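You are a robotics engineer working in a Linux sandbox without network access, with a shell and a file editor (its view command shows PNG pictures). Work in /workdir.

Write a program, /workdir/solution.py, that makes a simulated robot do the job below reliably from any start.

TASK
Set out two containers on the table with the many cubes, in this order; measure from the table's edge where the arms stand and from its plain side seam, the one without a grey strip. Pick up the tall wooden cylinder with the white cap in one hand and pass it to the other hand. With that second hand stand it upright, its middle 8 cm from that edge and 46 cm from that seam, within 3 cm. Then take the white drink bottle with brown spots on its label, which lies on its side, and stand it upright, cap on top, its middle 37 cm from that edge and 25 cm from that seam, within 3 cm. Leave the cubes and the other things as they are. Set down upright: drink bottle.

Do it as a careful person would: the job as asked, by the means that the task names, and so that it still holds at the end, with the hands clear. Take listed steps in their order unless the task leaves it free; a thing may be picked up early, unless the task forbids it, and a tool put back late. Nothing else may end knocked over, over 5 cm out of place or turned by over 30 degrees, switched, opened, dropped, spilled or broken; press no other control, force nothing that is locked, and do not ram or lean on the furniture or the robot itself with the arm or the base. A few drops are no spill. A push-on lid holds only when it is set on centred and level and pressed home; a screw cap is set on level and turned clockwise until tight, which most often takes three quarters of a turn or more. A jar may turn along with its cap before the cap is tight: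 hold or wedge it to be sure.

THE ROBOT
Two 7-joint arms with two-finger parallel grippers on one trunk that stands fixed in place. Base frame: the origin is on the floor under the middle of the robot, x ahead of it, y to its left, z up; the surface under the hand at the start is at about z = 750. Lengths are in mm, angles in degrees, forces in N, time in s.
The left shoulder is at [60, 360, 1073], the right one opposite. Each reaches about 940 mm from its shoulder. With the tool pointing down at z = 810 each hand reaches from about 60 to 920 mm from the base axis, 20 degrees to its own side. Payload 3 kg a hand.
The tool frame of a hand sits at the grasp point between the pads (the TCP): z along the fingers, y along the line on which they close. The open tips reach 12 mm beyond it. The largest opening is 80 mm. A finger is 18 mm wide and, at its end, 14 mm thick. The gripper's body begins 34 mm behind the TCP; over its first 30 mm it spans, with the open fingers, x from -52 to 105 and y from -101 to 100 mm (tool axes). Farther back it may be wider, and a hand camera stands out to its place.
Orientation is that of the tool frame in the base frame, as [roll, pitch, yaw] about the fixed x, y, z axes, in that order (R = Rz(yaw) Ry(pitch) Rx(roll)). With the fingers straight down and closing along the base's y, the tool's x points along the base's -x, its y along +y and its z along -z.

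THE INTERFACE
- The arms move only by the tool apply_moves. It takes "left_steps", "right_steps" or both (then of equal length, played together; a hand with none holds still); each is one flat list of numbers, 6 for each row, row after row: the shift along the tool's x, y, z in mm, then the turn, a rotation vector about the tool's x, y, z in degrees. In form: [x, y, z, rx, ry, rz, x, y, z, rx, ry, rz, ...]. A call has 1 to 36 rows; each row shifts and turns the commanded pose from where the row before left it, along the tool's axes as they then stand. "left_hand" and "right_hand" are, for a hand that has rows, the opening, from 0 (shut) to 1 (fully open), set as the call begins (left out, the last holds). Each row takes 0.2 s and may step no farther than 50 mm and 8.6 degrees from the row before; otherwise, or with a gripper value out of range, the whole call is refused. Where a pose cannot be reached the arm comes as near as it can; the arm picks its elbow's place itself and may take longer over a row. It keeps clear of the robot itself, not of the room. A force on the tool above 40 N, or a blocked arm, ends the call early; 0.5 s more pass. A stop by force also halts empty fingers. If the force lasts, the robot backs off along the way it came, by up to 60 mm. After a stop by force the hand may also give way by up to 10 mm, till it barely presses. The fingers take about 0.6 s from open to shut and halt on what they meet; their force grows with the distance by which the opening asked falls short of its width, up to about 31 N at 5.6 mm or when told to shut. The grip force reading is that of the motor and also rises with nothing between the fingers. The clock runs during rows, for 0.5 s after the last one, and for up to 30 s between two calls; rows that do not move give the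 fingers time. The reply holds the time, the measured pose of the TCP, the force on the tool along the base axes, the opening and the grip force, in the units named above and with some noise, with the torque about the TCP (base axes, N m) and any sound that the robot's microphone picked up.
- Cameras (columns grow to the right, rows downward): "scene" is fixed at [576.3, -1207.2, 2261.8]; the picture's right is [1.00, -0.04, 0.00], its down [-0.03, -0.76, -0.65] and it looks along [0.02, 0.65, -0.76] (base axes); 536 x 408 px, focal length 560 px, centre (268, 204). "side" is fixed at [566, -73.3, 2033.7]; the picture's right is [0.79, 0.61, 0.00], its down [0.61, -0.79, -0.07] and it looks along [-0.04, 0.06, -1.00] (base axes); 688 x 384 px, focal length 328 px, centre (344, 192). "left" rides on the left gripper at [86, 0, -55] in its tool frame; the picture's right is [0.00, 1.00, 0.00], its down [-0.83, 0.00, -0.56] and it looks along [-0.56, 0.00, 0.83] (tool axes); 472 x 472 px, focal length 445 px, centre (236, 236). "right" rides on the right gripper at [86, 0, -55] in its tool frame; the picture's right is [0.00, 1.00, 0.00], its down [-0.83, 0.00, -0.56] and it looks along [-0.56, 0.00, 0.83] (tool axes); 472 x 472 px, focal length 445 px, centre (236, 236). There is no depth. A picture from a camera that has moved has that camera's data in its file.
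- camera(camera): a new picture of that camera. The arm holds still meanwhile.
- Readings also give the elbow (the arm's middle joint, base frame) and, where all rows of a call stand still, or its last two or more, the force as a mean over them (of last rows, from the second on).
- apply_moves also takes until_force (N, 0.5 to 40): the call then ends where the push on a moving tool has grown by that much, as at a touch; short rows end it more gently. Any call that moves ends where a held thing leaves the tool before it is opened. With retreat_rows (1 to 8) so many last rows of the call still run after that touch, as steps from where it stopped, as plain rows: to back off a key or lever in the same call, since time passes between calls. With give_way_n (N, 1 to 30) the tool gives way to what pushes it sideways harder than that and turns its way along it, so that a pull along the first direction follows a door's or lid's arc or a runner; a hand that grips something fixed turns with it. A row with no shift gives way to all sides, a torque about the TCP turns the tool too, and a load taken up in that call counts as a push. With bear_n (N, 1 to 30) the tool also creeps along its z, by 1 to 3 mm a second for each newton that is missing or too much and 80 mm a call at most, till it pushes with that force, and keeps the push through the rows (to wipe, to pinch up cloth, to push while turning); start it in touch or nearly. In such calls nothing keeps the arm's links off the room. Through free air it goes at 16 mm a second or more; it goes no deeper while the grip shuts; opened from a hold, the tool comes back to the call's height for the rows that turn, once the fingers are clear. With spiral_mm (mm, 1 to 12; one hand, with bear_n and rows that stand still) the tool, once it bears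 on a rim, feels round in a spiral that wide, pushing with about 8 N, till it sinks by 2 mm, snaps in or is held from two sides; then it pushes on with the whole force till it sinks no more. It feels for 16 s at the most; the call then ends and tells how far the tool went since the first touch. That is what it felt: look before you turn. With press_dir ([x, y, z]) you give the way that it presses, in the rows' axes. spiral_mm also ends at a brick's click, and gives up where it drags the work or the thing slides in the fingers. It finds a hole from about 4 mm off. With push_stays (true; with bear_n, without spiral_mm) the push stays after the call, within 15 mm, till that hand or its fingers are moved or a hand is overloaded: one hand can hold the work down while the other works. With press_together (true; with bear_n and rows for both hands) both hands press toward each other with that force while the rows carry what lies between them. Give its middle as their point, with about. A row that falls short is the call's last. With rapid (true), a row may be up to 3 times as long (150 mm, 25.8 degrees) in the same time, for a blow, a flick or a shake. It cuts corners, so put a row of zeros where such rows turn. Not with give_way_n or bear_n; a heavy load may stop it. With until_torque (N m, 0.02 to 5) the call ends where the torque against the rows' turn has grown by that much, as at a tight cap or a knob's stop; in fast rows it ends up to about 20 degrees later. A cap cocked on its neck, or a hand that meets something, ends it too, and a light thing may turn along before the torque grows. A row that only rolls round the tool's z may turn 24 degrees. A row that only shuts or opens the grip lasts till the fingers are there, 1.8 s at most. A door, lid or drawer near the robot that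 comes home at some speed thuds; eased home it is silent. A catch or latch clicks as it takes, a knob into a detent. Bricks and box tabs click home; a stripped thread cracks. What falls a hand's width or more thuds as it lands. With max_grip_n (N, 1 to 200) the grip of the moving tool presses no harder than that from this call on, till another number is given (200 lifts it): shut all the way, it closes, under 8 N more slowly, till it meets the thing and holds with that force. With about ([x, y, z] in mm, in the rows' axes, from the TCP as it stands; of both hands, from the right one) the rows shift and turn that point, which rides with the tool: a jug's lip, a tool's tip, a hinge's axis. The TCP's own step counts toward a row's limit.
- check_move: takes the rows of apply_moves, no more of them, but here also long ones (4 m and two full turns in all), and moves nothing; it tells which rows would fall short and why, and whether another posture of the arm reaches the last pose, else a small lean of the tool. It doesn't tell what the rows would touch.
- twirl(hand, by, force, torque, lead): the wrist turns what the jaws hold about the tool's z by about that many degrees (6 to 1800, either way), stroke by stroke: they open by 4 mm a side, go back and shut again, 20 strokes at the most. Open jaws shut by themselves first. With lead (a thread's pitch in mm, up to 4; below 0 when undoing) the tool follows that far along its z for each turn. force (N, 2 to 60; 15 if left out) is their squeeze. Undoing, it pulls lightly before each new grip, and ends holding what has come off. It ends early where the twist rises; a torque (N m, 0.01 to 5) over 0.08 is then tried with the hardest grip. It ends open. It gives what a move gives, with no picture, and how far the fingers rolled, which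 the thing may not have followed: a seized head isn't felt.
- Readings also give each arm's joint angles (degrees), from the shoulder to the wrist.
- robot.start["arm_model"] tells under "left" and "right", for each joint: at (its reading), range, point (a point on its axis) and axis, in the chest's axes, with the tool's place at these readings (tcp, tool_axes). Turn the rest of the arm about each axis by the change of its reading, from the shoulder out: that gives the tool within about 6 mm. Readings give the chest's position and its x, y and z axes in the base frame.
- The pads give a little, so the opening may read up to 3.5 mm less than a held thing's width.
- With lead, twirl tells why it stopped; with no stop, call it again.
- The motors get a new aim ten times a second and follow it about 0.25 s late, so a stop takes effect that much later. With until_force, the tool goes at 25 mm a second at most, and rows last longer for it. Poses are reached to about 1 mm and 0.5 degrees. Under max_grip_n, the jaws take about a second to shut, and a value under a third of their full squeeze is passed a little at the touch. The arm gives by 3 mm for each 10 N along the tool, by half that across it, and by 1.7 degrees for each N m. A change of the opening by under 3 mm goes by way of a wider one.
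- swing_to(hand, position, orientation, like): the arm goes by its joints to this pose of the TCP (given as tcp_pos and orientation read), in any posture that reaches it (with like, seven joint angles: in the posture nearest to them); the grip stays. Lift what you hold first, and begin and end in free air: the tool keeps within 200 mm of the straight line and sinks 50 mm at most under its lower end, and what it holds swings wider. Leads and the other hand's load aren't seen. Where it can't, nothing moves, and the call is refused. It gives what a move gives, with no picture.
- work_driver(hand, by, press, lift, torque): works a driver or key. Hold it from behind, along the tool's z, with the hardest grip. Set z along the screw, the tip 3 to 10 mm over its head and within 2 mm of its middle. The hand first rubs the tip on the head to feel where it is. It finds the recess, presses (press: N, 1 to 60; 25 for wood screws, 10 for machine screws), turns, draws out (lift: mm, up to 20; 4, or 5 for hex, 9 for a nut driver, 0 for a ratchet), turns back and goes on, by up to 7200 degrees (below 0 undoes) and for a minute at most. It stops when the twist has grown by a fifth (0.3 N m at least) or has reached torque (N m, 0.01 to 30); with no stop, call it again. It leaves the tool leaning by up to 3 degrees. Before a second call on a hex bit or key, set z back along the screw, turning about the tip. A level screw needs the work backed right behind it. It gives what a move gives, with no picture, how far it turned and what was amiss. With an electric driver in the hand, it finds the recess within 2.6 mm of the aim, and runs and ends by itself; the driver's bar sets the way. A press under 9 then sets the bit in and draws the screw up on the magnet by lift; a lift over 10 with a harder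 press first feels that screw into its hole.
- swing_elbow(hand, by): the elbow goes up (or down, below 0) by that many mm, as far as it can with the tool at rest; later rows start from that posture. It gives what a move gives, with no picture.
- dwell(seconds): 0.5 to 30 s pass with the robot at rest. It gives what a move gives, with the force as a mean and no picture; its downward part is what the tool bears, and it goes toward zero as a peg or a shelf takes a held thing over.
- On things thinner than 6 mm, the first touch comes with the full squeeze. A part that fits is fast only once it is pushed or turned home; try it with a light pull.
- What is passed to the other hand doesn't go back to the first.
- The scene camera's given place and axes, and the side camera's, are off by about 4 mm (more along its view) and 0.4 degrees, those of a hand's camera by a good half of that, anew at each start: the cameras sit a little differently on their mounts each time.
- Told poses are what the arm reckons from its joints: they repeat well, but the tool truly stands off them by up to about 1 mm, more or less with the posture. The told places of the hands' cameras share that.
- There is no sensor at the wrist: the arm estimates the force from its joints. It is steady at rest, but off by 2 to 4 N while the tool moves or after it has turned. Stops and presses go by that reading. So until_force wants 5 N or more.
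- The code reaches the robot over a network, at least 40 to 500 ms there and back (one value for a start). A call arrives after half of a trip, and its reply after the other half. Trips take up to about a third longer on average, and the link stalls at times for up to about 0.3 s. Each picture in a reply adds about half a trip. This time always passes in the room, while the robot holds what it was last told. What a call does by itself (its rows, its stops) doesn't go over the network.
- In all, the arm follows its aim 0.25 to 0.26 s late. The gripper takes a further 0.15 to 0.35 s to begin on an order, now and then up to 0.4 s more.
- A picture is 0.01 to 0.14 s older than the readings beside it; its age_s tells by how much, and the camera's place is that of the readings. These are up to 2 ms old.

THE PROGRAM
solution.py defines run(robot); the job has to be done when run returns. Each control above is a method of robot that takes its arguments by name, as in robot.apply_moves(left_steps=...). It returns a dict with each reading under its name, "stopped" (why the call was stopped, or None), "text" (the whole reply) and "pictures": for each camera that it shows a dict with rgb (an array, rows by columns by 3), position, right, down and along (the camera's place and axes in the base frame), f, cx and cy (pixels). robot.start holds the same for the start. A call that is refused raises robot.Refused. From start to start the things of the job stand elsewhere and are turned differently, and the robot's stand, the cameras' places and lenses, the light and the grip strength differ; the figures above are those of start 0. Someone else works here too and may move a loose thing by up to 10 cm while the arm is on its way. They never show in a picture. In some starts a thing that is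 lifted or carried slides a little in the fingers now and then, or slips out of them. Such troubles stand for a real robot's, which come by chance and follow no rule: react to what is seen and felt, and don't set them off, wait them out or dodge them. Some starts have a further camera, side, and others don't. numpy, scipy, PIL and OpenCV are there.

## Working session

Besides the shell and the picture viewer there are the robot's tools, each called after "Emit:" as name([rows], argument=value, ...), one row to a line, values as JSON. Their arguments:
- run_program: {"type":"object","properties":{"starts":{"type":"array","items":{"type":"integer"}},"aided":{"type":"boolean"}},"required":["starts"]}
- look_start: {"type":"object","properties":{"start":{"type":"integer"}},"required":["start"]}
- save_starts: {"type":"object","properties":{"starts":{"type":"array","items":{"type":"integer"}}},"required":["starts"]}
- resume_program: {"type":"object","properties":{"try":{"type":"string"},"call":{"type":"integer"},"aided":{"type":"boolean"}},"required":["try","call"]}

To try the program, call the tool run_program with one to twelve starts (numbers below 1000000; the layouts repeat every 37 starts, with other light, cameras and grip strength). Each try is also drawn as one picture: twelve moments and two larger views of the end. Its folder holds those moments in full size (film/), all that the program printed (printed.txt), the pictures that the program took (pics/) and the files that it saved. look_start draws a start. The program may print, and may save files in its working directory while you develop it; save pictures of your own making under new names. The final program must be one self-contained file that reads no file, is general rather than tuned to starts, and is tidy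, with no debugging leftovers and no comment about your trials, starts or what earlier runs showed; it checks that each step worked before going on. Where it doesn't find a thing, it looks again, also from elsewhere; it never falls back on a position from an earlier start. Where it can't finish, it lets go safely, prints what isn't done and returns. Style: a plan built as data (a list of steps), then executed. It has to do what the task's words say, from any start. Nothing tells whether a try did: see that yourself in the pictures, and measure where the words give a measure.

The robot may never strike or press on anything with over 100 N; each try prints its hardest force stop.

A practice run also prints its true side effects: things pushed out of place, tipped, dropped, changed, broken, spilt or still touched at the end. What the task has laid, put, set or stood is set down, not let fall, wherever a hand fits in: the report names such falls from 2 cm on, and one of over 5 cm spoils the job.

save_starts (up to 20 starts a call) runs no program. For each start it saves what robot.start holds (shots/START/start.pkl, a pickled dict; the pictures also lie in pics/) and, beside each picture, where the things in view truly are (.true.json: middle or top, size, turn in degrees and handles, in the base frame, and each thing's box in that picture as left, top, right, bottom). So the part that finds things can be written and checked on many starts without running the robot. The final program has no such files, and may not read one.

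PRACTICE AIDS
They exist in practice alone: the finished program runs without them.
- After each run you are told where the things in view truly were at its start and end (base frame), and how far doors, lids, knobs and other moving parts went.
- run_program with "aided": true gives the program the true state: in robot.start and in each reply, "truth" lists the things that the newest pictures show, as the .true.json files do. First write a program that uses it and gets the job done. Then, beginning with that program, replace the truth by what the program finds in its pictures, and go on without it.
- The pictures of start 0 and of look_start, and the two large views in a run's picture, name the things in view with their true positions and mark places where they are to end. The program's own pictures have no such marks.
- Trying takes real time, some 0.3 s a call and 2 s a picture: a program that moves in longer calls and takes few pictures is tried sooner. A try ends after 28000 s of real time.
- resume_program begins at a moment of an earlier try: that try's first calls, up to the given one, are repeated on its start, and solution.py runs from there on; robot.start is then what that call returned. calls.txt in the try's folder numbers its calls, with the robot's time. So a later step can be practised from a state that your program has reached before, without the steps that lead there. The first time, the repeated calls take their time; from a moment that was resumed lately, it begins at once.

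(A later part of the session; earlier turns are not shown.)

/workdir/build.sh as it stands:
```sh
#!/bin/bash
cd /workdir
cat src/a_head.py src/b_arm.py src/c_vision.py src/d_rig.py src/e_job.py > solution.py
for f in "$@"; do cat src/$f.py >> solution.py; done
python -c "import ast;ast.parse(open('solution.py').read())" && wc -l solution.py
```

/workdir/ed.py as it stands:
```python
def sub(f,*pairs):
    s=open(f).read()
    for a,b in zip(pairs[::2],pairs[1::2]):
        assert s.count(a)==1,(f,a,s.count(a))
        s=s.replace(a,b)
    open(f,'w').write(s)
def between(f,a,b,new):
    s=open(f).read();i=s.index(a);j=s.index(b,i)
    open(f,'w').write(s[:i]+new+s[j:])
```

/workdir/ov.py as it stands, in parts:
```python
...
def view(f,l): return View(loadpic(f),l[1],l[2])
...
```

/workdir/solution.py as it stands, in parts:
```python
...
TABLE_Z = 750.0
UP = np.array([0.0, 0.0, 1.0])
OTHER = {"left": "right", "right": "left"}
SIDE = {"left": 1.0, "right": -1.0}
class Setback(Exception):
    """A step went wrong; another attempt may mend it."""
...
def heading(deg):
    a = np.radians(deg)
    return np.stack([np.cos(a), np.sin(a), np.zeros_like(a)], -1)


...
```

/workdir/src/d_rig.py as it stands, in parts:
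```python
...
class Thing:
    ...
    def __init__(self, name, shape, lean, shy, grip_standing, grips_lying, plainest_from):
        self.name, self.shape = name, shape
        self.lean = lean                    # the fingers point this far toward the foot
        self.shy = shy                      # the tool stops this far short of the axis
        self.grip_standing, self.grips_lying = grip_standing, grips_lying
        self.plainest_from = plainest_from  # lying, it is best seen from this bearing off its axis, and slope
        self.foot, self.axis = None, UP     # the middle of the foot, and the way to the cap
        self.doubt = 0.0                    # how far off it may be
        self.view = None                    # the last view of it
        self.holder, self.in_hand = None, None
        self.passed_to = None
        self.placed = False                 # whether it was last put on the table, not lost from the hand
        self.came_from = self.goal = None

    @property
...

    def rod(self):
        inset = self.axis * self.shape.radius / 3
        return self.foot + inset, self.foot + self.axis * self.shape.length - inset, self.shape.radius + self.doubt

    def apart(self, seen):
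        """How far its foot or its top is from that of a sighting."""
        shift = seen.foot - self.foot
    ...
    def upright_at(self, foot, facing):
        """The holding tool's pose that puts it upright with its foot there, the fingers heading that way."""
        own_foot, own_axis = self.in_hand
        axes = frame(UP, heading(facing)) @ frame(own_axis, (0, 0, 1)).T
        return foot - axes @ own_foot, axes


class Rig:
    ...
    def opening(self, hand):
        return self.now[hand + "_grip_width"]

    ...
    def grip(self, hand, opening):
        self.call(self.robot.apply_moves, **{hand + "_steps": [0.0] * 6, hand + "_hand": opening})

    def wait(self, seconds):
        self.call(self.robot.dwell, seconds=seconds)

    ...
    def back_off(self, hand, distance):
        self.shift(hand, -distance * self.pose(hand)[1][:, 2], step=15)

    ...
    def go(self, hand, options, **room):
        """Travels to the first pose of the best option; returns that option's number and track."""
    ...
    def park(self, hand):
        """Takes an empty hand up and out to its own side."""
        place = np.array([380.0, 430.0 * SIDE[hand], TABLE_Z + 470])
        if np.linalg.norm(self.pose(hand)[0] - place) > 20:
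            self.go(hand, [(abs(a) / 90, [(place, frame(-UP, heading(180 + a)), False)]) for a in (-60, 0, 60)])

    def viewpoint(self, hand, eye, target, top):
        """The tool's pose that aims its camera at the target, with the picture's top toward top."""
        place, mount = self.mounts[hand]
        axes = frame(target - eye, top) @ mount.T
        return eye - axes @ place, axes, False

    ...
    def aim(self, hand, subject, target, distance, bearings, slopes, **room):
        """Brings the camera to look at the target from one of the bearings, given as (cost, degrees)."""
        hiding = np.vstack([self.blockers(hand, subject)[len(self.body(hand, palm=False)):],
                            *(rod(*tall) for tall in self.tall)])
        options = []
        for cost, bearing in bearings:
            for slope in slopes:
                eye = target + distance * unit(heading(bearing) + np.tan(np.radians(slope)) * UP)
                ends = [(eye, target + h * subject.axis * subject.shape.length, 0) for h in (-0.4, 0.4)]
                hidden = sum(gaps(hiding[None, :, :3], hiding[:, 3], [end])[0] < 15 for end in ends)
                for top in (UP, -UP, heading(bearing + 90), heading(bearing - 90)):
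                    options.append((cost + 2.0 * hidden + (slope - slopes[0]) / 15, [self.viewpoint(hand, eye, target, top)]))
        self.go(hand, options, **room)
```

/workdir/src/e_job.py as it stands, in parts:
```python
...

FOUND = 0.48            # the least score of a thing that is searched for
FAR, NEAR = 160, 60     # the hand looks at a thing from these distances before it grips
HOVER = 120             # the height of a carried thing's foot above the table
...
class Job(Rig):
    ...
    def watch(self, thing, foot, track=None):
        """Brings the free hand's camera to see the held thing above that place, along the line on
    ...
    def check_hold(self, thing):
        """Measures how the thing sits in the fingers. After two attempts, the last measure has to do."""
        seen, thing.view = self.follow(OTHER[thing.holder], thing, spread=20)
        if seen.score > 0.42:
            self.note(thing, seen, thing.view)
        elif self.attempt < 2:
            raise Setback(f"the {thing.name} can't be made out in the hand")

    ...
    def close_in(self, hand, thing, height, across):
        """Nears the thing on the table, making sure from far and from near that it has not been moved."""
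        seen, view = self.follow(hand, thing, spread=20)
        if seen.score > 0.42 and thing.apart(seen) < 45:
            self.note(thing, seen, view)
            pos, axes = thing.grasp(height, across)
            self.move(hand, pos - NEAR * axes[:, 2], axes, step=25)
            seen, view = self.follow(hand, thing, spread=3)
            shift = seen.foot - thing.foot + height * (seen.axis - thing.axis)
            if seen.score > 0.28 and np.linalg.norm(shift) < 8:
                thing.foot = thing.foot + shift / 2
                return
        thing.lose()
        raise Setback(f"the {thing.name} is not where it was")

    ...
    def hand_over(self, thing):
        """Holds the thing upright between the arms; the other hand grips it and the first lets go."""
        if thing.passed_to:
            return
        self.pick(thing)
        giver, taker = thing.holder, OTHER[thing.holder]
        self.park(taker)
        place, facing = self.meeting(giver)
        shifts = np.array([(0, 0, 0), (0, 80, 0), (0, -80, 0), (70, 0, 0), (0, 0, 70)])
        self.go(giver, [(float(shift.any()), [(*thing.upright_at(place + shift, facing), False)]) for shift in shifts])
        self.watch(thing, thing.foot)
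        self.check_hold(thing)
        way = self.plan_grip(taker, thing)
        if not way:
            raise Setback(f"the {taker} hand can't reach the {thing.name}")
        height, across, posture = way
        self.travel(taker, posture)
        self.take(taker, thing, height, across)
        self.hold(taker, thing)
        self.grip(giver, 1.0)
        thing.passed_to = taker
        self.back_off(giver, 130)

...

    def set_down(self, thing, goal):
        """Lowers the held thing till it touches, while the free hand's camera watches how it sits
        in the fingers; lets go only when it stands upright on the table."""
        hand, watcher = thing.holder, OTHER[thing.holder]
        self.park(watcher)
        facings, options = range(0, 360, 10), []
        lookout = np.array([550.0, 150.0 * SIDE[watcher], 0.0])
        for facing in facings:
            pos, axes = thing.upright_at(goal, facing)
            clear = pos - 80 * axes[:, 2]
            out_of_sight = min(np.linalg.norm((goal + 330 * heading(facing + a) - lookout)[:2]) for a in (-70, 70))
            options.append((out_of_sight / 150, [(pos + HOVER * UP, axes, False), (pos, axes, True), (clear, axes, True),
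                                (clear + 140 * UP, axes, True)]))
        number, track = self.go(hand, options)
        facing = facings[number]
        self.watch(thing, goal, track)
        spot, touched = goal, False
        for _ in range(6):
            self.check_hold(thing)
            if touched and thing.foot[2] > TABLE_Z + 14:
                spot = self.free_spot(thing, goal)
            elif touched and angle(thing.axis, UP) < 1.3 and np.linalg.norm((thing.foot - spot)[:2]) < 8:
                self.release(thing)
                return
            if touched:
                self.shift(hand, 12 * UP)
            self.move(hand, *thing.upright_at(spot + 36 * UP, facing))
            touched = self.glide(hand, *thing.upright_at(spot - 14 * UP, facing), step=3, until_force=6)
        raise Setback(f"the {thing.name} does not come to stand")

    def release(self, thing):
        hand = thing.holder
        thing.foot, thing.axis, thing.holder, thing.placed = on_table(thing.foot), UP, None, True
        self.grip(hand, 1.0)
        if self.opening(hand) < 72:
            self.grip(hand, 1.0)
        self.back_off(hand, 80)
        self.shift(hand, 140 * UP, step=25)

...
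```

```bash
cd /workdir; python - <<'EOF'
from ed import *
sub('src/d_rig.py','''                for top in (UP, -UP, heading(bearing + 90), heading(bearing - 90)):
                    options.append((cost + 2.0 * hidden + (slope - slopes[0]) / 15, [self.viewpoint(hand, eye, target, top)]))
''','''                options += [(cost + 2.0 * hidden + (slope - slopes[0]) / 15, [self.viewpoint(hand, eye, target, top)])
                            for top in (UP, -UP, heading(bearing + 90), heading(bearing - 90))]
''','''    def wait(self, seconds):
''','''    def open_fingers(self, hand):
        for _ in range(3):
            if self.opening(hand) < 72:
                self.grip(hand, 1.0)
        if self.opening(hand) < 72:
            raise Setback(f"the {hand} hand does not open")

    def wait(self, seconds):
''','''    def rod(self):
        inset = self.axis * self.shape.radius / 3
        return self.foot + inset, self.foot + self.axis * self.shape.length - inset, self.shape.radius + self.doubt
''','''    def rod(self):
        """The room that it takes up: (end, end, radius)."""
        inset = self.axis * self.shape.radius / 3
        top = self.foot + self.axis * self.shape.length
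        return self.foot + inset, top - inset, self.shape.radius + self.doubt
''','''        self.grip_standing, self.grips_lying = grip_standing, grips_lying
''','''        self.grip_standing = grip_standing  # the grip's height above the foot
        self.grips_lying = grips_lying      # the same where it lies, the best first
''','''        self.holder, self.in_hand = None, None
        self.passed_to = None
''','''        self.holder = None                  # the hand that holds it
        self.in_hand = None                 # its foot and axis in that hand's tool frame
        self.passed_to = None               # the hand that it has been passed to
''','''        self.came_from = self.goal = None
''','''        self.came_from = None               # where it was picked up
        self.goal = None                    # where its foot belongs
''')
sub('src/e_job.py','''FOUND = 0.48            # the least score of a thing that is searched for
''','''FOUND = 0.48            # the least score of a thing that is searched for,
FOLLOWED = 0.42         # of one that is expected close to a known pose,
GLIMPSED = 0.28         # and of one so near that the picture shows only a part of it
''','        if seen.score > 0.42:','        if seen.score > FOLLOWED:','seen.score > 0.42 and','seen.score > FOLLOWED and','seen.score > 0.28 and','seen.score > GLIMPSED and',
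'''        self.go(giver, [(float(shift.any()), [(*thing.upright_at(place + shift, facing), False)]) for shift in shifts])
''','''        self.go(giver, [(float(shift.any()), [(*thing.upright_at(place + shift, facing), False)])
                        for shift in shifts])
''','''        self.grip(giver, 1.0)
''','''        self.open_fingers(giver)
''','''        self.grip(hand, 1.0)
        if self.opening(hand) < 72:
            self.grip(hand, 1.0)
        self.back_off(hand, 80)
''','''        self.open_fingers(hand)
        self.back_off(hand, 80)
''','''            if self.opening(hand) < 72:
                self.grip(hand, 1.0)
            rods''','''            self.open_fingers(hand)
            rods''')
between('src/e_job.py','    def set_down(self, thing, goal):','        self.watch(thing, goal, track)','''    def carry_over(self, thing, goal):
        """Brings the held thing upright above the goal, from a side that leaves the hand a way out and
        the free hand a view. Returns the fingers' heading and the postures that are still to come."""
        facings, options = range(0, 360, 10), []
        lookout = np.array([550.0, -150.0 * SIDE[thing.holder], TABLE_Z])
        for facing in facings:
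            pos, axes = thing.upright_at(goal, facing)
            clear = pos - 80 * axes[:, 2]
            detour = min(np.linalg.norm(goal + 330 * heading(facing + a) - lookout) for a in (-70, 70))
            options.append((detour / 150, [(pos + HOVER * UP, axes, False), (pos, axes, True),
                                           (clear, axes, True), (clear + 140 * UP, axes, True)]))
        number, track = self.go(thing.holder, options)
        return facings[number], track

    def set_down(self, thing, goal):
        """Lowers the held thing till it touches, while the free hand's camera watches how it sits
        in the fingers; lets go only when it stands upright on the table."""
        hand = thing.holder
        self.park(OTHER[hand])
        facing, track = self.carry_over(thing, goal)
''')
sub('src/e_job.py','''    def release(self, thing):
''','''    def release(self, thing):
        """Lets go of a thing that rests on the table and draws the hand away."""
''')
EOF
./build.sh; awk 'length>118{print FILENAME":"FNR": "length}' solution.py; sed -n '/# ----- setting down/,/# ----- the rest/p' solution.py; export OMP_NUM_THREADS=1 OPENBLAS_NUM_THREADS=1; python fake.py 0 14 21
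```

```text
1154 solution.py
    # ----- setting down

    def free_spot(self, thing, goal):
        """The spot nearest to the goal where the last view shows bare table."""
        disc = [r * heading(a) for r in np.linspace(8, thing.shape.radius + 3, 4) for a in range(0, 360, 20)]
        spots = [goal] + [goal + r * heading(a) for r in (8, 16) for a in range(0, 360, 30)]
        return min(spots, key=lambda spot: 300 * thing.view.littered(spot + disc) + np.linalg.norm(spot - goal))

    def carry_over(self, thing, goal):
        """Brings the held thing upright above the goal, from a side that leaves the hand a way out and
        the free hand a view. Returns the fingers' heading and the postures that are still to come."""
        facings, options = range(0, 360, 10), []
        lookout = np.array([550.0, -150.0 * SIDE[thing.holder], TABLE_Z])
        for facing in facings:
            pos, axes = thing.upright_at(goal, facing)
            clear = pos - 80 * axes[:, 2]
            detour = min(np.linalg.norm(goal + 330 * heading(facing + a) - lookout) for a in (-70, 70))
            options.append((detour / 150, [(pos + HOVER * UP, axes, False), (pos, axes, True),
                                           (clear, axes, True), (clear + 140 * UP, axes, True)]))
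        number, track = self.go(thing.holder, options)
        return facings[number], track

    def set_down(self, thing, goal):
        """Lowers the held thing till it touches, while the free hand's camera watches how it sits
        in the fingers; lets go only when it stands upright on the table."""
        hand = thing.holder
        self.park(OTHER[hand])
        facing, track = self.carry_over(thing, goal)
        self.watch(thing, goal, track)
        spot, touched = goal, False
        for _ in range(6):
            self.check_hold(thing)
            if touched and thing.foot[2] > TABLE_Z + 14:
                spot = self.free_spot(thing, goal)
            elif touched and angle(thing.axis, UP) < 1.3 and np.linalg.norm((thing.foot - spot)[:2]) < 8:
                self.release(thing)
                return
            if touched:
                self.shift(hand, 12 * UP)
            self.move(hand, *thing.upright_at(spot + 36 * UP, facing))
            touched = self.glide(hand, *thing.upright_at(spot - 14 * UP, facing), step=3, until_force=6)
        raise Setback(f"the {thing.name} does not come to stand")

    def release(self, thing):
        """Lets go of a thing that rests on the table and draws the hand away."""
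        hand = thing.holder
        thing.foot, thing.axis, thing.holder, thing.placed = on_table(thing.foot), UP, None, True
        self.open_fingers(hand)
        self.back_off(hand, 80)
        self.shift(hand, 140 * UP, step=25)

    def in_place(self, thing):
        return thing.standing and np.linalg.norm((thing.foot - thing.goal)[:2]) < OFF_GOAL

    def stand(self, thing):
        """Stands the thing at its place, unless it was set down there and is seen to stand there still."""
        if not thing.holder:
            self.locate(thing)
            if thing.placed and self.in_place(thing):
                return
            self.pick(thing)
        watcher = OTHER[thing.holder]
        self.set_down(thing, thing.goal)
        seen, view = self.follow(watcher, thing, spread=20)
        if seen.score < FOUND:
            thing.lose()
            raise Setback(f"the {thing.name} does not stand where it was set down")
        self.note(thing, seen, view)
        if not self.in_place(thing):
            raise Setback(f"the {thing.name} stands off its place")

    # ----- the rest
0 ok short 0 clock 104 cpu 9 right ['']
14 ok short 0 clock 104 cpu 9 right ['']
21 ok short 0 clock 103 cpu 8 right ['']
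```

```bash
cd /workdir; ./build.sh; grep -c "truth\|open(\|_log\|pickle" solution.py; md5sum solution.py; cp solution.py v/final_a.py
```

```text
1154 solution.py
0
ec4eb6044eee630a7a40791bb521a071  solution.py
```

Emit:
run_program(starts=[194,195,196,197,198,199,200,201,202,203,204,205])

```text
start 194: the program ran to its end; ended at 206 s after 101 calls; force stops 0; side effects: none; picture: runs/016_start194/film.png
truly, at the start (base frame, mm): wooden cylinder middle [633.0, -175.0, 868.0], turned -4.0 degrees; middle table top [680.0, 100.0, 750.0], turned 90.0 degrees; hazelnut drink bottle middle [414.0, -57.0, 779.0], turned -129.0 degrees; white cylinder cap middle [633.0, -175.0, 977.0], turned -4.0 degrees; glue bottle middle [570.0, 211.0, 774.0], turned -88.0 degrees; cube middle [590.0, 103.0, 787.0], turned 148.0 degrees; cube middle [560.0, 319.0, 787.0], turned 113.0 degrees; cube middle [612.0, -287.0, 762.0], turned 139.0 degrees; cube middle [553.0, -220.0, 762.0], turned 108.0 degrees; nozzle cap middle [667.0, 214.0, 773.0], turned -88.0 degrees; cube middle [553.0, 121.0, 762.0], turned 132.0 degrees; cube middle [591.0, 101.0, 762.0], turned 103.0 degrees; bottle cap middle [800.0, 371.0, 907.0], turned 65.0 degrees; cube middle [527.0, 312.0, 762.0], turned 105.0 degrees; cube middle [561.0, 319.0, 762.0], turned 104.0 degrees; toy rolling pin middle [427.0, 267.0, 770.0], turned -21.0 degrees
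truly, at the end (base frame, mm): wooden cylinder middle [330.0, 165.0, 868.0], turned -4.0 degrees; middle table top [680.0, 100.0, 750.0], turned 90.0 degrees; hazelnut drink bottle middle [619.0, -47.0, 831.0], turned -85.0 degrees; white cylinder cap middle [330.0, 165.0, 977.0], turned -4.0 degrees; yellow spindle middle [557.0, 430.0, 811.0], turned 90.0 degrees
truly, parts that move: rolling pin handle turns from 0 (shut) to 360 (open) degrees: 0 at the start, 0 to 0 on the way, 0 at the end
Done: both containers stand at their places.

start 195: the program ran to its end; ended at 171 s after 99 calls; force stops 0; side effects: none; picture: runs/016_start195/film.png
truly, at the start (base frame, mm): wooden cylinder middle [900.0, -22.0, 868.0], turned -111.0 degrees; middle table top [680.0, 150.0, 750.0], turned 90.0 degrees; hazelnut drink bottle middle [414.0, -7.0, 779.0], turned -129.0 degrees; glue bottle middle [570.0, 261.0, 774.0], turned -88.0 degrees; cube middle [560.0, 369.0, 787.0], turned 113.0 degrees; cube middle [590.0, 153.0, 787.0], turned 148.0 degrees; nozzle cap middle [667.0, 264.0, 773.0], turned -88.0 degrees; cube middle [527.0, 362.0, 762.0], turned 105.0 degrees; cube middle [561.0, 369.0, 762.0], turned 104.0 degrees; cube middle [604.0, 376.0, 762.0], turned 87.0 degrees; cube middle [553.0, -170.0, 762.0], turned 108.0 degrees; cube middle [553.0, 171.0, 762.0], turned 132.0 degrees; rolling pin handle middle [426.0, 317.0, 770.0], turned to 0.0 degrees (shut 0.0, open 360.0); toy rolling pin middle [426.0, 317.0, 770.0], turned -21.0 degrees; yellow spindle middle [557.0, 480.0, 811.0], turned 90.0 degrees; cube middle [591.0, 151.0, 762.0], turned 103.0 degrees
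truly, at the end (base frame, mm): wooden cylinder middle [328.0, 209.0, 868.0], turned -89.0 degrees; middle table top [680.0, 150.0, 750.0], turned 90.0 degrees; hazelnut drink bottle middle [617.0, -4.0, 831.0], turned -75.0 degrees; white cylinder cap middle [328.0, 209.0, 977.0], turned -89.0 degrees; yellow spindle middle [557.0, 480.0, 811.0], turned 90.0 degrees
truly, parts that move: rolling pin handle turns from 0 (shut) to 360 (open) degrees: 0 at the start, 0 to 0 on the way, 0 at the end
Done: both containers stand at their places.

start 196: the program ran to its end; ended at 190 s after 103 calls; force stops 0; side effects: none; picture: runs/016_start196/film.png
truly, at the start (base frame, mm): wooden cylinder middle [638.0, -164.0, 868.0], turned -27.0 degrees; middle table top [680.0, 100.0, 750.0], turned 90.0 degrees; hazelnut drink bottle middle [414.0, -57.0, 779.0], turned -129.0 degrees; white cylinder cap middle [638.0, -164.0, 977.0], turned -27.0 degrees; glue bottle middle [570.0, 211.0, 774.0], turned -88.0 degrees; cube middle [560.0, 318.0, 787.0], turned 113.0 degrees; cube middle [590.0, 103.0, 787.0], turned 148.0 degrees; bottle cap middle [473.0, -106.0, 778.0], turned -129.0 degrees; cube middle [527.0, 312.0, 762.0], turned 105.0 degrees; toy rolling pin middle [427.0, 267.0, 770.0], turned -21.0 degrees; rolling pin handle middle [427.0, 267.0, 770.0], turned to 0.0 degrees (shut 0.0, open 360.0); nozzle cap middle [667.0, 214.0, 773.0], turned -88.0 degrees; cube middle [561.0, 318.0, 762.0], turned 104.0 degrees; cube middle [553.0, 120.0, 762.0], turned 132.0 degrees; cube middle [444.0, -170.0, 762.0], turned 141.0 degrees; yellow spindle middle [557.0, 430.0, 811.0], turned 90.0 degrees
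truly, at the end (base frame, mm): wooden cylinder middle [322.0, 155.0, 868.0], turned -32.0 degrees; middle table top [680.0, 100.0, 750.0], turned 90.0 degrees; hazelnut drink bottle middle [612.0, -53.0, 831.0], turned -85.0 degrees; white cylinder cap middle [322.0, 155.0, 977.0], turned -32.0 degrees; yellow spindle middle [557.0, 430.0, 811.0], turned 90.0 degrees
truly, parts that move: rolling pin handle turns from 0 (shut) to 360 (open) degrees: 0 at the start, 0 to 0 on the way, 0 at the end
Done: both containers stand at their places.

start 197: the program ran to its end; ended at 184 s after 100 calls; force stops 0; side effects: none; picture: runs/016_start197/film.png
truly, at the start (base frame, mm): wooden cylinder middle [861.0, -104.0, 868.0], turned 168.0 degrees; middle table top [730.0, 50.0, 750.0], turned 90.0 degrees; hazelnut drink bottle middle [464.0, -107.0, 779.0], turned -129.0 degrees; cube middle [603.0, -270.0, 762.0], turned 108.0 degrees; cube middle [426.0, -325.0, 762.0], turned 123.0 degrees; cube middle [494.0, -220.0, 762.0], turned 141.0 degrees; cube middle [662.0, -337.0, 762.0], turned 139.0 degrees; bottle cap middle [523.0, -156.0, 778.0], turned -129.0 degrees; cube middle [610.0, 269.0, 787.0], turned 113.0 degrees; glue bottle middle [620.0, 161.0, 774.0], turned -88.0 degrees; cube middle [367.0, -306.0, 762.0], turned 117.0 degrees; cube middle [567.0, -144.0, 762.0], turned 96.0 degrees; cube middle [577.0, 262.0, 762.0], turned 105.0 degrees; rolling pin handle middle [477.0, 217.0, 770.0], turned to 0.0 degrees (shut 0.0, open 360.0); toy rolling pin middle [477.0, 217.0, 770.0], turned -21.0 degrees; cube middle [611.0, 269.0, 762.0], turned 104.0 degrees
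truly, at the end (base frame, mm): wooden cylinder middle [380.0, 110.0, 868.0], turned -165.0 degrees; middle table top [730.0, 50.0, 750.0], turned 90.0 degrees; hazelnut drink bottle middle [668.0, -105.0, 831.0], turned -85.0 degrees; white cylinder cap middle [380.0, 110.0, 977.0], turned -165.0 degrees
truly, parts that move: rolling pin handle turns from 0 (shut) to 360 (open) degrees: 0 at the start, 0 to 0 on the way, 0 at the end
Done: both containers stand at their places.

start 198: the program ran to its end; ended at 182 s after 101 calls; force stops 0; side effects: none; picture: runs/016_start198/film.png
truly, at the start (base frame, mm): wooden cylinder middle [848.0, -42.0, 868.0], turned 141.0 degrees; middle table top [680.0, 100.0, 750.0], turned 90.0 degrees; hazelnut drink bottle middle [414.0, -57.0, 779.0], turned -129.0 degrees; glue bottle middle [570.0, 211.0, 774.0], turned -88.0 degrees; cube middle [590.0, 103.0, 787.0], turned 148.0 degrees; cube middle [553.0, 121.0, 762.0], turned 132.0 degrees; cube middle [560.0, 319.0, 787.0], turned 113.0 degrees; nozzle cap middle [667.0, 214.0, 773.0], turned -88.0 degrees; cube middle [591.0, 101.0, 762.0], turned 103.0 degrees; cube middle [527.0, 312.0, 762.0], turned 105.0 degrees; toy rolling pin middle [427.0, 267.0, 770.0], turned -21.0 degrees; rolling pin handle middle [427.0, 267.0, 770.0], turned to 0.0 degrees (shut 0.0, open 360.0); cube middle [561.0, 319.0, 762.0], turned 104.0 degrees; cube middle [604.0, 326.0, 762.0], turned 87.0 degrees; cube middle [553.0, -220.0, 762.0], turned 108.0 degrees; cube middle [422.0, 93.0, 762.0], turned 147.0 degrees
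truly, at the end (base frame, mm): wooden cylinder middle [323.0, 163.0, 868.0], turned 151.0 degrees; middle table top [680.0, 100.0, 750.0], turned 90.0 degrees; hazelnut drink bottle middle [612.0, -50.0, 831.0], turned -84.0 degrees; white cylinder cap middle [323.0, 163.0, 977.0], turned 151.0 degrees; yellow spindle middle [557.0, 430.0, 811.0], turned 90.0 degrees
truly, parts that move: rolling pin handle turns from 0 (shut) to 360 (open) degrees: 0 at the start, 0 to 0 on the way, 0 at the end
Done: both containers stand at their places.

start 199: the program ran to its end; ended at 197 s after 103 calls; force stops 0; side effects: none; picture: runs/016_start199/film.png
truly, at the start (base frame, mm): wooden cylinder middle [973.0, -364.0, 868.0], turned -169.0 degrees; middle table top [680.0, -200.0, 750.0], turned 90.0 degrees; hazelnut drink bottle middle [414.0, -357.0, 779.0], turned -129.0 degrees; cube middle [444.0, -470.0, 762.0], turned 141.0 degrees; bottle cap middle [473.0, -406.0, 778.0], turned -129.0 degrees; cube middle [376.0, -575.0, 762.0], turned 123.0 degrees; cube middle [317.0, -556.0, 762.0], turned 117.0 degrees; cube middle [347.0, -393.0, 762.0], turned 130.0 degrees; cube middle [297.0, -434.0, 762.0], turned 145.0 degrees; cube middle [517.0, -394.0, 762.0], turned 96.0 degrees; cube middle [553.0, -520.0, 762.0], turned 108.0 degrees; toy rolling pin middle [427.0, -33.0, 770.0], turned -21.0 degrees; rolling pin handle middle [427.0, -33.0, 770.0], turned to 0.0 degrees (shut 0.0, open 360.0); cube middle [612.0, -587.0, 762.0], turned 139.0 degrees; cube middle [439.0, -258.0, 762.0], turned 148.0 degrees; cube middle [307.0, -35.0, 762.0], turned 64.0 degrees
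truly, at the end (base frame, mm): wooden cylinder middle [322.0, -138.0, 868.0], turned -109.0 degrees; middle table top [680.0, -200.0, 750.0], turned 90.0 degrees; hazelnut drink bottle middle [612.0, -352.0, 831.0], turned -106.0 degrees; white cylinder cap middle [322.0, -138.0, 977.0], turned -109.0 degrees; bottle cap middle [612.0, -352.0, 907.0], turned -106.0 degrees
truly, parts that move: rolling pin handle turns from 0 (shut) to 360 (open) degrees: 0 at the start, 0 to 0 on the way, 0 at the end
Done: both containers stand at their places.

start 200: the program ran to its end; ended at 276 s after 130 calls; force stops 0; side effects: none; picture: runs/016_start200/film.png
truly, at the start (base frame, mm): wooden cylinder middle [867.0, -158.0, 868.0], turned -109.0 degrees; middle table top [680.0, 50.0, 750.0], turned 90.0 degrees; hazelnut drink bottle middle [414.0, -107.0, 779.0], turned -129.0 degrees; cube middle [590.0, 53.0, 787.0], turned 148.0 degrees; glue bottle middle [570.0, 161.0, 774.0], turned -88.0 degrees; cube middle [553.0, 70.0, 762.0], turned 132.0 degrees; cube middle [591.0, 51.0, 762.0], turned 103.0 degrees; nozzle cap middle [667.0, 164.0, 773.0], turned -88.0 degrees; cube middle [560.0, 268.0, 787.0], turned 113.0 degrees; cube middle [553.0, -270.0, 762.0], turned 108.0 degrees; cube middle [422.0, 43.0, 762.0], turned 147.0 degrees; toy rolling pin middle [427.0, 217.0, 770.0], turned -21.0 degrees; rolling pin handle middle [427.0, 217.0, 770.0], turned to 0.0 degrees (shut 0.0, open 360.0); bottle cap middle [473.0, -156.0, 778.0], turned -129.0 degrees; cube middle [527.0, 262.0, 762.0], turned 105.0 degrees; cube middle [444.0, -220.0, 762.0], turned 141.0 degrees
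truly, at the end (base frame, mm): wooden cylinder middle [323.0, 107.0, 868.0], turned -86.0 degrees; middle table top [680.0, 50.0, 750.0], turned 90.0 degrees; hazelnut drink bottle middle [614.0, -103.0, 831.0], turned -86.0 degrees; white cylinder cap middle [323.0, 107.0, 977.0], turned -86.0 degrees; yellow spindle middle [557.0, 380.0, 811.0], turned 90.0 degrees
truly, parts that move: rolling pin handle turns from 0 (shut) to 360 (open) degrees: 0 at the start, 0 to 0 on the way, 0 at the end
pick up the bottle: the bottle slipped out of the hand
Done: both containers stand at their places.

start 201: the program ran to its end; ended at 214 s after 103 calls; force stops 0; side effects: none; picture: runs/016_start201/film.png
truly, at the start (base frame, mm): wooden cylinder middle [957.0, -261.0, 868.0], turned -76.0 degrees; middle table top [680.0, -100.0, 750.0], turned 90.0 degrees; hazelnut drink bottle middle [414.0, -257.0, 779.0], turned -129.0 degrees; glue bottle middle [570.0, 11.0, 774.0], turned -88.0 degrees; toy rolling pin middle [427.0, 67.0, 770.0], turned -21.0 degrees; rolling pin handle middle [427.0, 67.0, 770.0], turned to 0.0 degrees (shut 0.0, open 360.0); cube middle [560.0, 118.0, 787.0], turned 113.0 degrees; bottle cap middle [473.0, -306.0, 778.0], turned -129.0 degrees; cube middle [553.0, -420.0, 762.0], turned 108.0 degrees; cube middle [590.0, -97.0, 787.0], turned 148.0 degrees; cube middle [444.0, -370.0, 762.0], turned 141.0 degrees; cube middle [527.0, 112.0, 762.0], turned 105.0 degrees; cube middle [553.0, -80.0, 762.0], turned 132.0 degrees; cube middle [517.0, -294.0, 762.0], turned 96.0 degrees; cube middle [561.0, 118.0, 762.0], turned 104.0 degrees; cube middle [422.0, -107.0, 762.0], turned 147.0 degrees
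truly, at the end (base frame, mm): wooden cylinder middle [324.0, -41.0, 868.0], turned -47.0 degrees; middle table top [680.0, -100.0, 750.0], turned 90.0 degrees; hazelnut drink bottle middle [614.0, -250.0, 831.0], turned -94.0 degrees; bottle cap middle [614.0, -250.0, 907.0], turned -94.0 degrees
truly, parts that move: rolling pin handle turns from 0 (shut) to 360 (open) degrees: 0 at the start, 0 to 0 on the way, 0 at the end
Done: both containers stand at their places.

start 202: the program ran to its end; ended at 190 s after 101 calls; force stops 0; side effects: none; picture: runs/016_start202/film.png
truly, at the start (base frame, mm): wooden cylinder middle [887.0, -75.0, 868.0], turned -91.0 degrees; hazelnut drink bottle middle [414.0, -107.0, 779.0], turned -129.0 degrees; bottle cap middle [800.0, 321.0, 907.0], turned 65.0 degrees; cube middle [560.0, 269.0, 787.0], turned 113.0 degrees; yellow spindle middle [557.0, 380.0, 811.0], turned 90.0 degrees; mango drink bottle middle [800.0, 321.0, 831.0], turned 65.0 degrees; cube middle [604.0, 276.0, 762.0], turned 87.0 degrees; cube middle [685.0, 254.0, 762.0], turned 105.0 degrees; nozzle cap middle [667.0, 164.0, 773.0], turned -88.0 degrees; cube middle [561.0, 269.0, 762.0], turned 104.0 degrees; cube middle [675.0, 372.0, 762.0], turned 142.0 degrees; glue bottle middle [570.0, 161.0, 774.0], turned -88.0 degrees; cube middle [527.0, 262.0, 762.0], turned 105.0 degrees; cube middle [553.0, -270.0, 762.0], turned 108.0 degrees; bottle cap middle [473.0, -156.0, 778.0], turned -129.0 degrees; cube middle [517.0, -144.0, 762.0], turned 96.0 degrees
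truly, at the end (base frame, mm): wooden cylinder middle [324.0, 110.0, 868.0], turned -71.0 degrees; hazelnut drink bottle middle [615.0, -96.0, 831.0], turned -85.0 degrees; white cylinder cap middle [324.0, 110.0, 977.0], turned -71.0 degrees; yellow spindle middle [557.0, 380.0, 811.0], turned 90.0 degrees
truly, parts that move: rolling pin handle turns from 0 (shut) to 360 (open) degrees: 0 at the start, 0 to 0 on the way, 0 at the end
Done: both containers stand at their places.

start 203: the program ran to its end; ended at 212 s after 99 calls; force stops 0; side effects: none; picture: runs/016_start203/film.png
truly, at the start (base frame, mm): wooden cylinder middle [804.0, -67.0, 868.0], turned -154.0 degrees; middle table top [680.0, 150.0, 750.0], turned 90.0 degrees; hazelnut drink bottle middle [414.0, -7.0, 779.0], turned -129.0 degrees; cube middle [553.0, -170.0, 762.0], turned 108.0 degrees; cube middle [444.0, -120.0, 762.0], turned 141.0 degrees; bottle cap middle [473.0, -56.0, 778.0], turned -129.0 degrees; cube middle [517.0, -44.0, 762.0], turned 96.0 degrees; cube middle [612.0, -237.0, 762.0], turned 139.0 degrees; cube middle [376.0, -225.0, 762.0], turned 123.0 degrees; bottle cap middle [800.0, 421.0, 907.0], turned 65.0 degrees; cube middle [317.0, -206.0, 762.0], turned 117.0 degrees; cube middle [590.0, 153.0, 787.0], turned 148.0 degrees; nozzle cap middle [667.0, 264.0, 773.0], turned -88.0 degrees; glue bottle middle [570.0, 261.0, 774.0], turned -88.0 degrees; cube middle [347.0, -43.0, 762.0], turned 130.0 degrees; cube middle [560.0, 369.0, 787.0], turned 113.0 degrees
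truly, at the end (base frame, mm): wooden cylinder middle [325.0, 215.0, 868.0], turned -160.0 degrees; middle table top [680.0, 150.0, 750.0], turned 90.0 degrees; hazelnut drink bottle middle [614.0, 5.0, 831.0], turned -75.0 degrees; white cylinder cap middle [325.0, 215.0, 977.0], turned -160.0 degrees; yellow spindle middle [557.0, 480.0, 811.0], turned 90.0 degrees
truly, parts that move: rolling pin handle turns from 0 (shut) to 360 (open) degrees: 0 at the start, 0 to 0 on the way, 0 at the end
Done: both containers stand at their places.

start 204: the program ran to its end; ended at 201 s after 100 calls; force stops 0; side effects: none; picture: runs/016_start204/film.png
truly, at the start (base frame, mm): wooden cylinder middle [909.0, -144.0, 868.0], turned -4.0 degrees; middle table top [680.0, 50.0, 750.0], turned 90.0 degrees; hazelnut drink bottle middle [414.0, -107.0, 779.0], turned -129.0 degrees; cube middle [612.0, -337.0, 762.0], turned 139.0 degrees; cube middle [553.0, -270.0, 762.0], turned 108.0 degrees; cube middle [560.0, 269.0, 787.0], turned 113.0 degrees; glue bottle middle [570.0, 161.0, 774.0], turned -88.0 degrees; cube middle [715.0, -290.0, 762.0], turned 154.0 degrees; bottle cap middle [800.0, 321.0, 907.0], turned 65.0 degrees; cube middle [376.0, -325.0, 762.0], turned 123.0 degrees; cube middle [444.0, -220.0, 762.0], turned 141.0 degrees; yellow spindle middle [557.0, 380.0, 811.0], turned 90.0 degrees; cube middle [527.0, 262.0, 762.0], turned 105.0 degrees; cube middle [561.0, 269.0, 762.0], turned 104.0 degrees; nozzle cap middle [667.0, 164.0, 773.0], turned -88.0 degrees; cube middle [604.0, 276.0, 762.0], turned 87.0 degrees
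truly, at the end (base frame, mm): wooden cylinder middle [324.0, 117.0, 868.0], turned 17.0 degrees; middle table top [680.0, 50.0, 750.0], turned 90.0 degrees; hazelnut drink bottle middle [613.0, -95.0, 831.0], turned -85.0 degrees; white cylinder cap middle [324.0, 117.0, 977.0], turned 17.0 degrees; yellow spindle middle [557.0, 380.0, 811.0], turned 90.0 degrees
truly, parts that move: rolling pin handle turns from 0 (shut) to 360 (open) degrees: 0 at the start, 0 to 0 on the way, 0 at the end
Done: both containers stand at their places.

start 205: the program ran to its end; ended at 177 s after 101 calls; force stops 0; side effects: none; picture: runs/016_start205/film.png
truly, at the start (base frame, mm): wooden cylinder middle [817.0, -111.0, 868.0], turned -20.0 degrees; middle table top [680.0, 50.0, 750.0], turned 90.0 degrees; hazelnut drink bottle middle [414.0, -107.0, 779.0], turned -129.0 degrees; cube middle [612.0, -337.0, 762.0], turned 139.0 degrees; cube middle [553.0, -270.0, 762.0], turned 108.0 degrees; cube middle [715.0, -291.0, 762.0], turned 154.0 degrees; white cylinder cap middle [817.0, -111.0, 977.0], turned -20.0 degrees; cube middle [560.0, 268.0, 787.0], turned 113.0 degrees; cube middle [720.0, -176.0, 762.0], turned 97.0 degrees; bottle cap middle [800.0, 321.0, 907.0], turned 65.0 degrees; bottle cap middle [473.0, -156.0, 778.0], turned -129.0 degrees; cube middle [779.0, -307.0, 762.0], turned 152.0 degrees; cube middle [517.0, -144.0, 762.0], turned 96.0 degrees; plain wooden block middle [788.0, -248.0, 767.0], turned 119.0 degrees; yellow spindle middle [557.0, 380.0, 811.0], turned 90.0 degrees; cube middle [444.0, -220.0, 762.0], turned 141.0 degrees
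truly, at the end (base frame, mm): wooden cylinder middle [329.0, 103.0, 868.0], turned 0.0 degrees; middle table top [680.0, 50.0, 750.0], turned 90.0 degrees; hazelnut drink bottle middle [621.0, -102.0, 831.0], turned -85.0 degrees; white cylinder cap middle [329.0, 103.0, 977.0], turned 0.0 degrees; yellow spindle middle [557.0, 380.0, 811.0], turned 90.0 degrees
truly, parts that move: rolling pin handle turns from 0 (shut) to 360 (open) degrees: 0 at the start, 0 to 0 on the way, 0 at the end
Done: both containers stand at their places.
```

View /workdir/runs/016_start200/film.png

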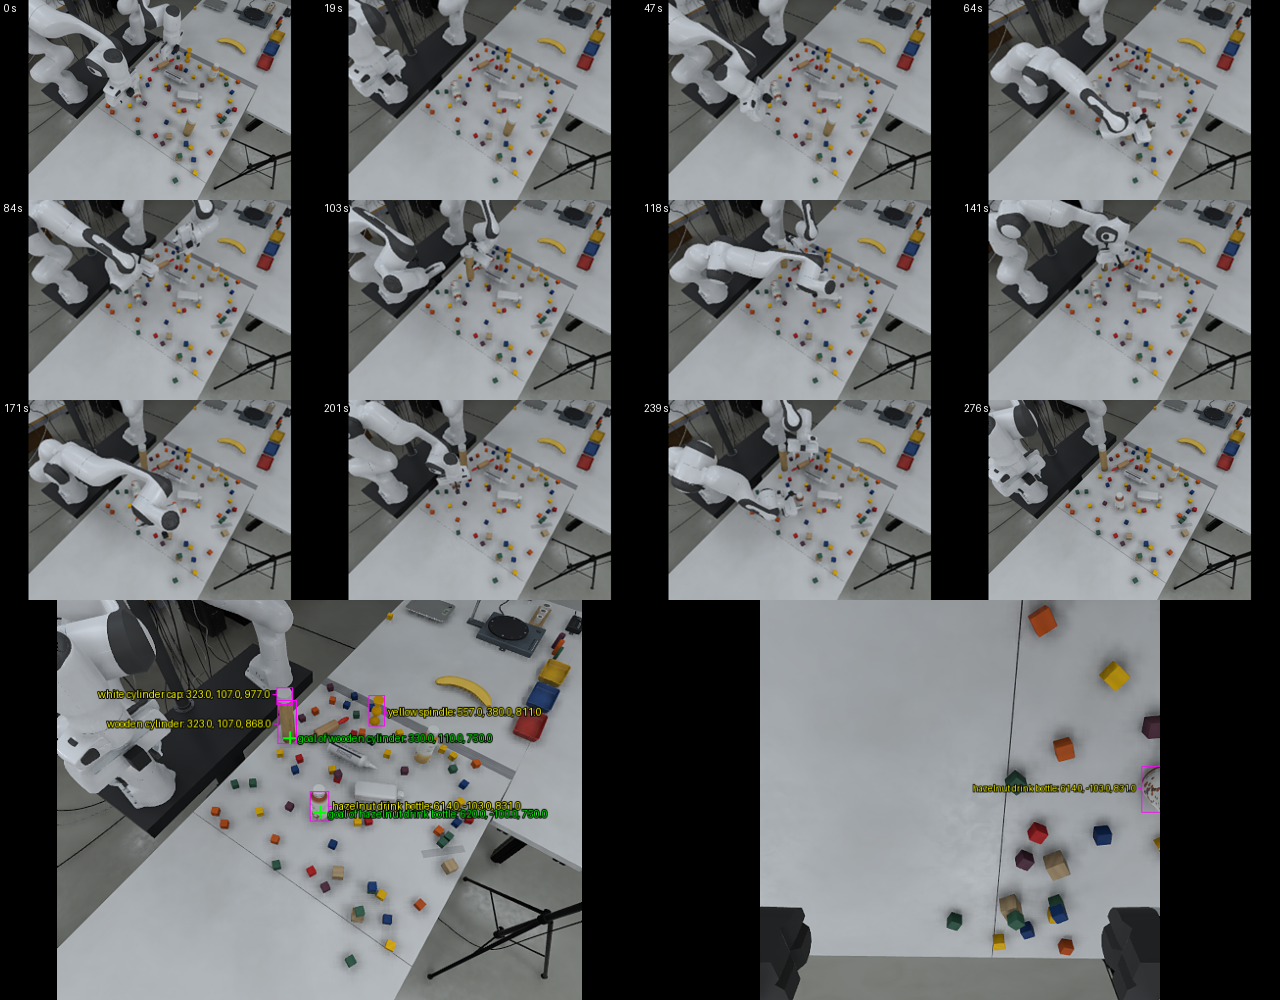

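```bash
cd /workdir; md5sum solution.py; ls runs/016_start200 runs/016_start200/film; cut -c1-110 runs/016_start200/calls.txt | sed -n '66,112p'
```

```text
ec4eb6044eee630a7a40791bb521a071  solution.py
runs/016_start200:
calls.txt
film
film.png
pics
printed.txt
solution.py

runs/016_start200/film:
00_0s.png
01_19s.png
02_47s.png
03_64s.png
04_84s.png
05_103s.png
06_118s.png
07_141s.png
08_171s.png
09_201s.png
10_239s.png
11_276s.png
66 143.8 s swing_to
67 144.2 s camera
68 146.5 s apply_moves
69 146.9 s camera
70 148.6 s apply_moves
71 152.0 s apply_moves
72 154.1 s apply_moves
73 156.4 s apply_moves
74 159.3 s dwell
75 161.0 s apply_moves
76 163.4 s apply_moves
77 166.5 s apply_moves
78 169.4 s swing_to
79 171.4 s swing_to
80 171.9 s camera
81 175.6 s swing_to
82 177.6 s swing_to
83 178.0 s camera
84 181.3 s swing_to
85 183.2 s swing_to
86 183.7 s camera
87 186.7 s swing_to
88 188.5 s swing_to
89 188.9 s camera
90 191.2 s apply_moves
91 191.6 s camera
92 193.2 s apply_moves
93 196.5 s apply_moves
94 198.6 s apply_moves
95 201.4 s apply_moves
96 204.5 s swing_to
97 207.2 s swing_to
98 209.5 s swing_to
99 213.2 s swing_to
100 215.3 s swing_to
101 215.8 s camera
102 218.6 s apply_moves
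103 222.3 s apply_moves
104 222.7 s camera
105 224.4 s apply_moves
106 225.8 s apply_moves
107 229.6 s apply_moves
108 230.0 s camera
109 231.6 s apply_moves
110 233.0 s apply_moves
111 236.8 s apply_moves
112 237.2 s camera
```

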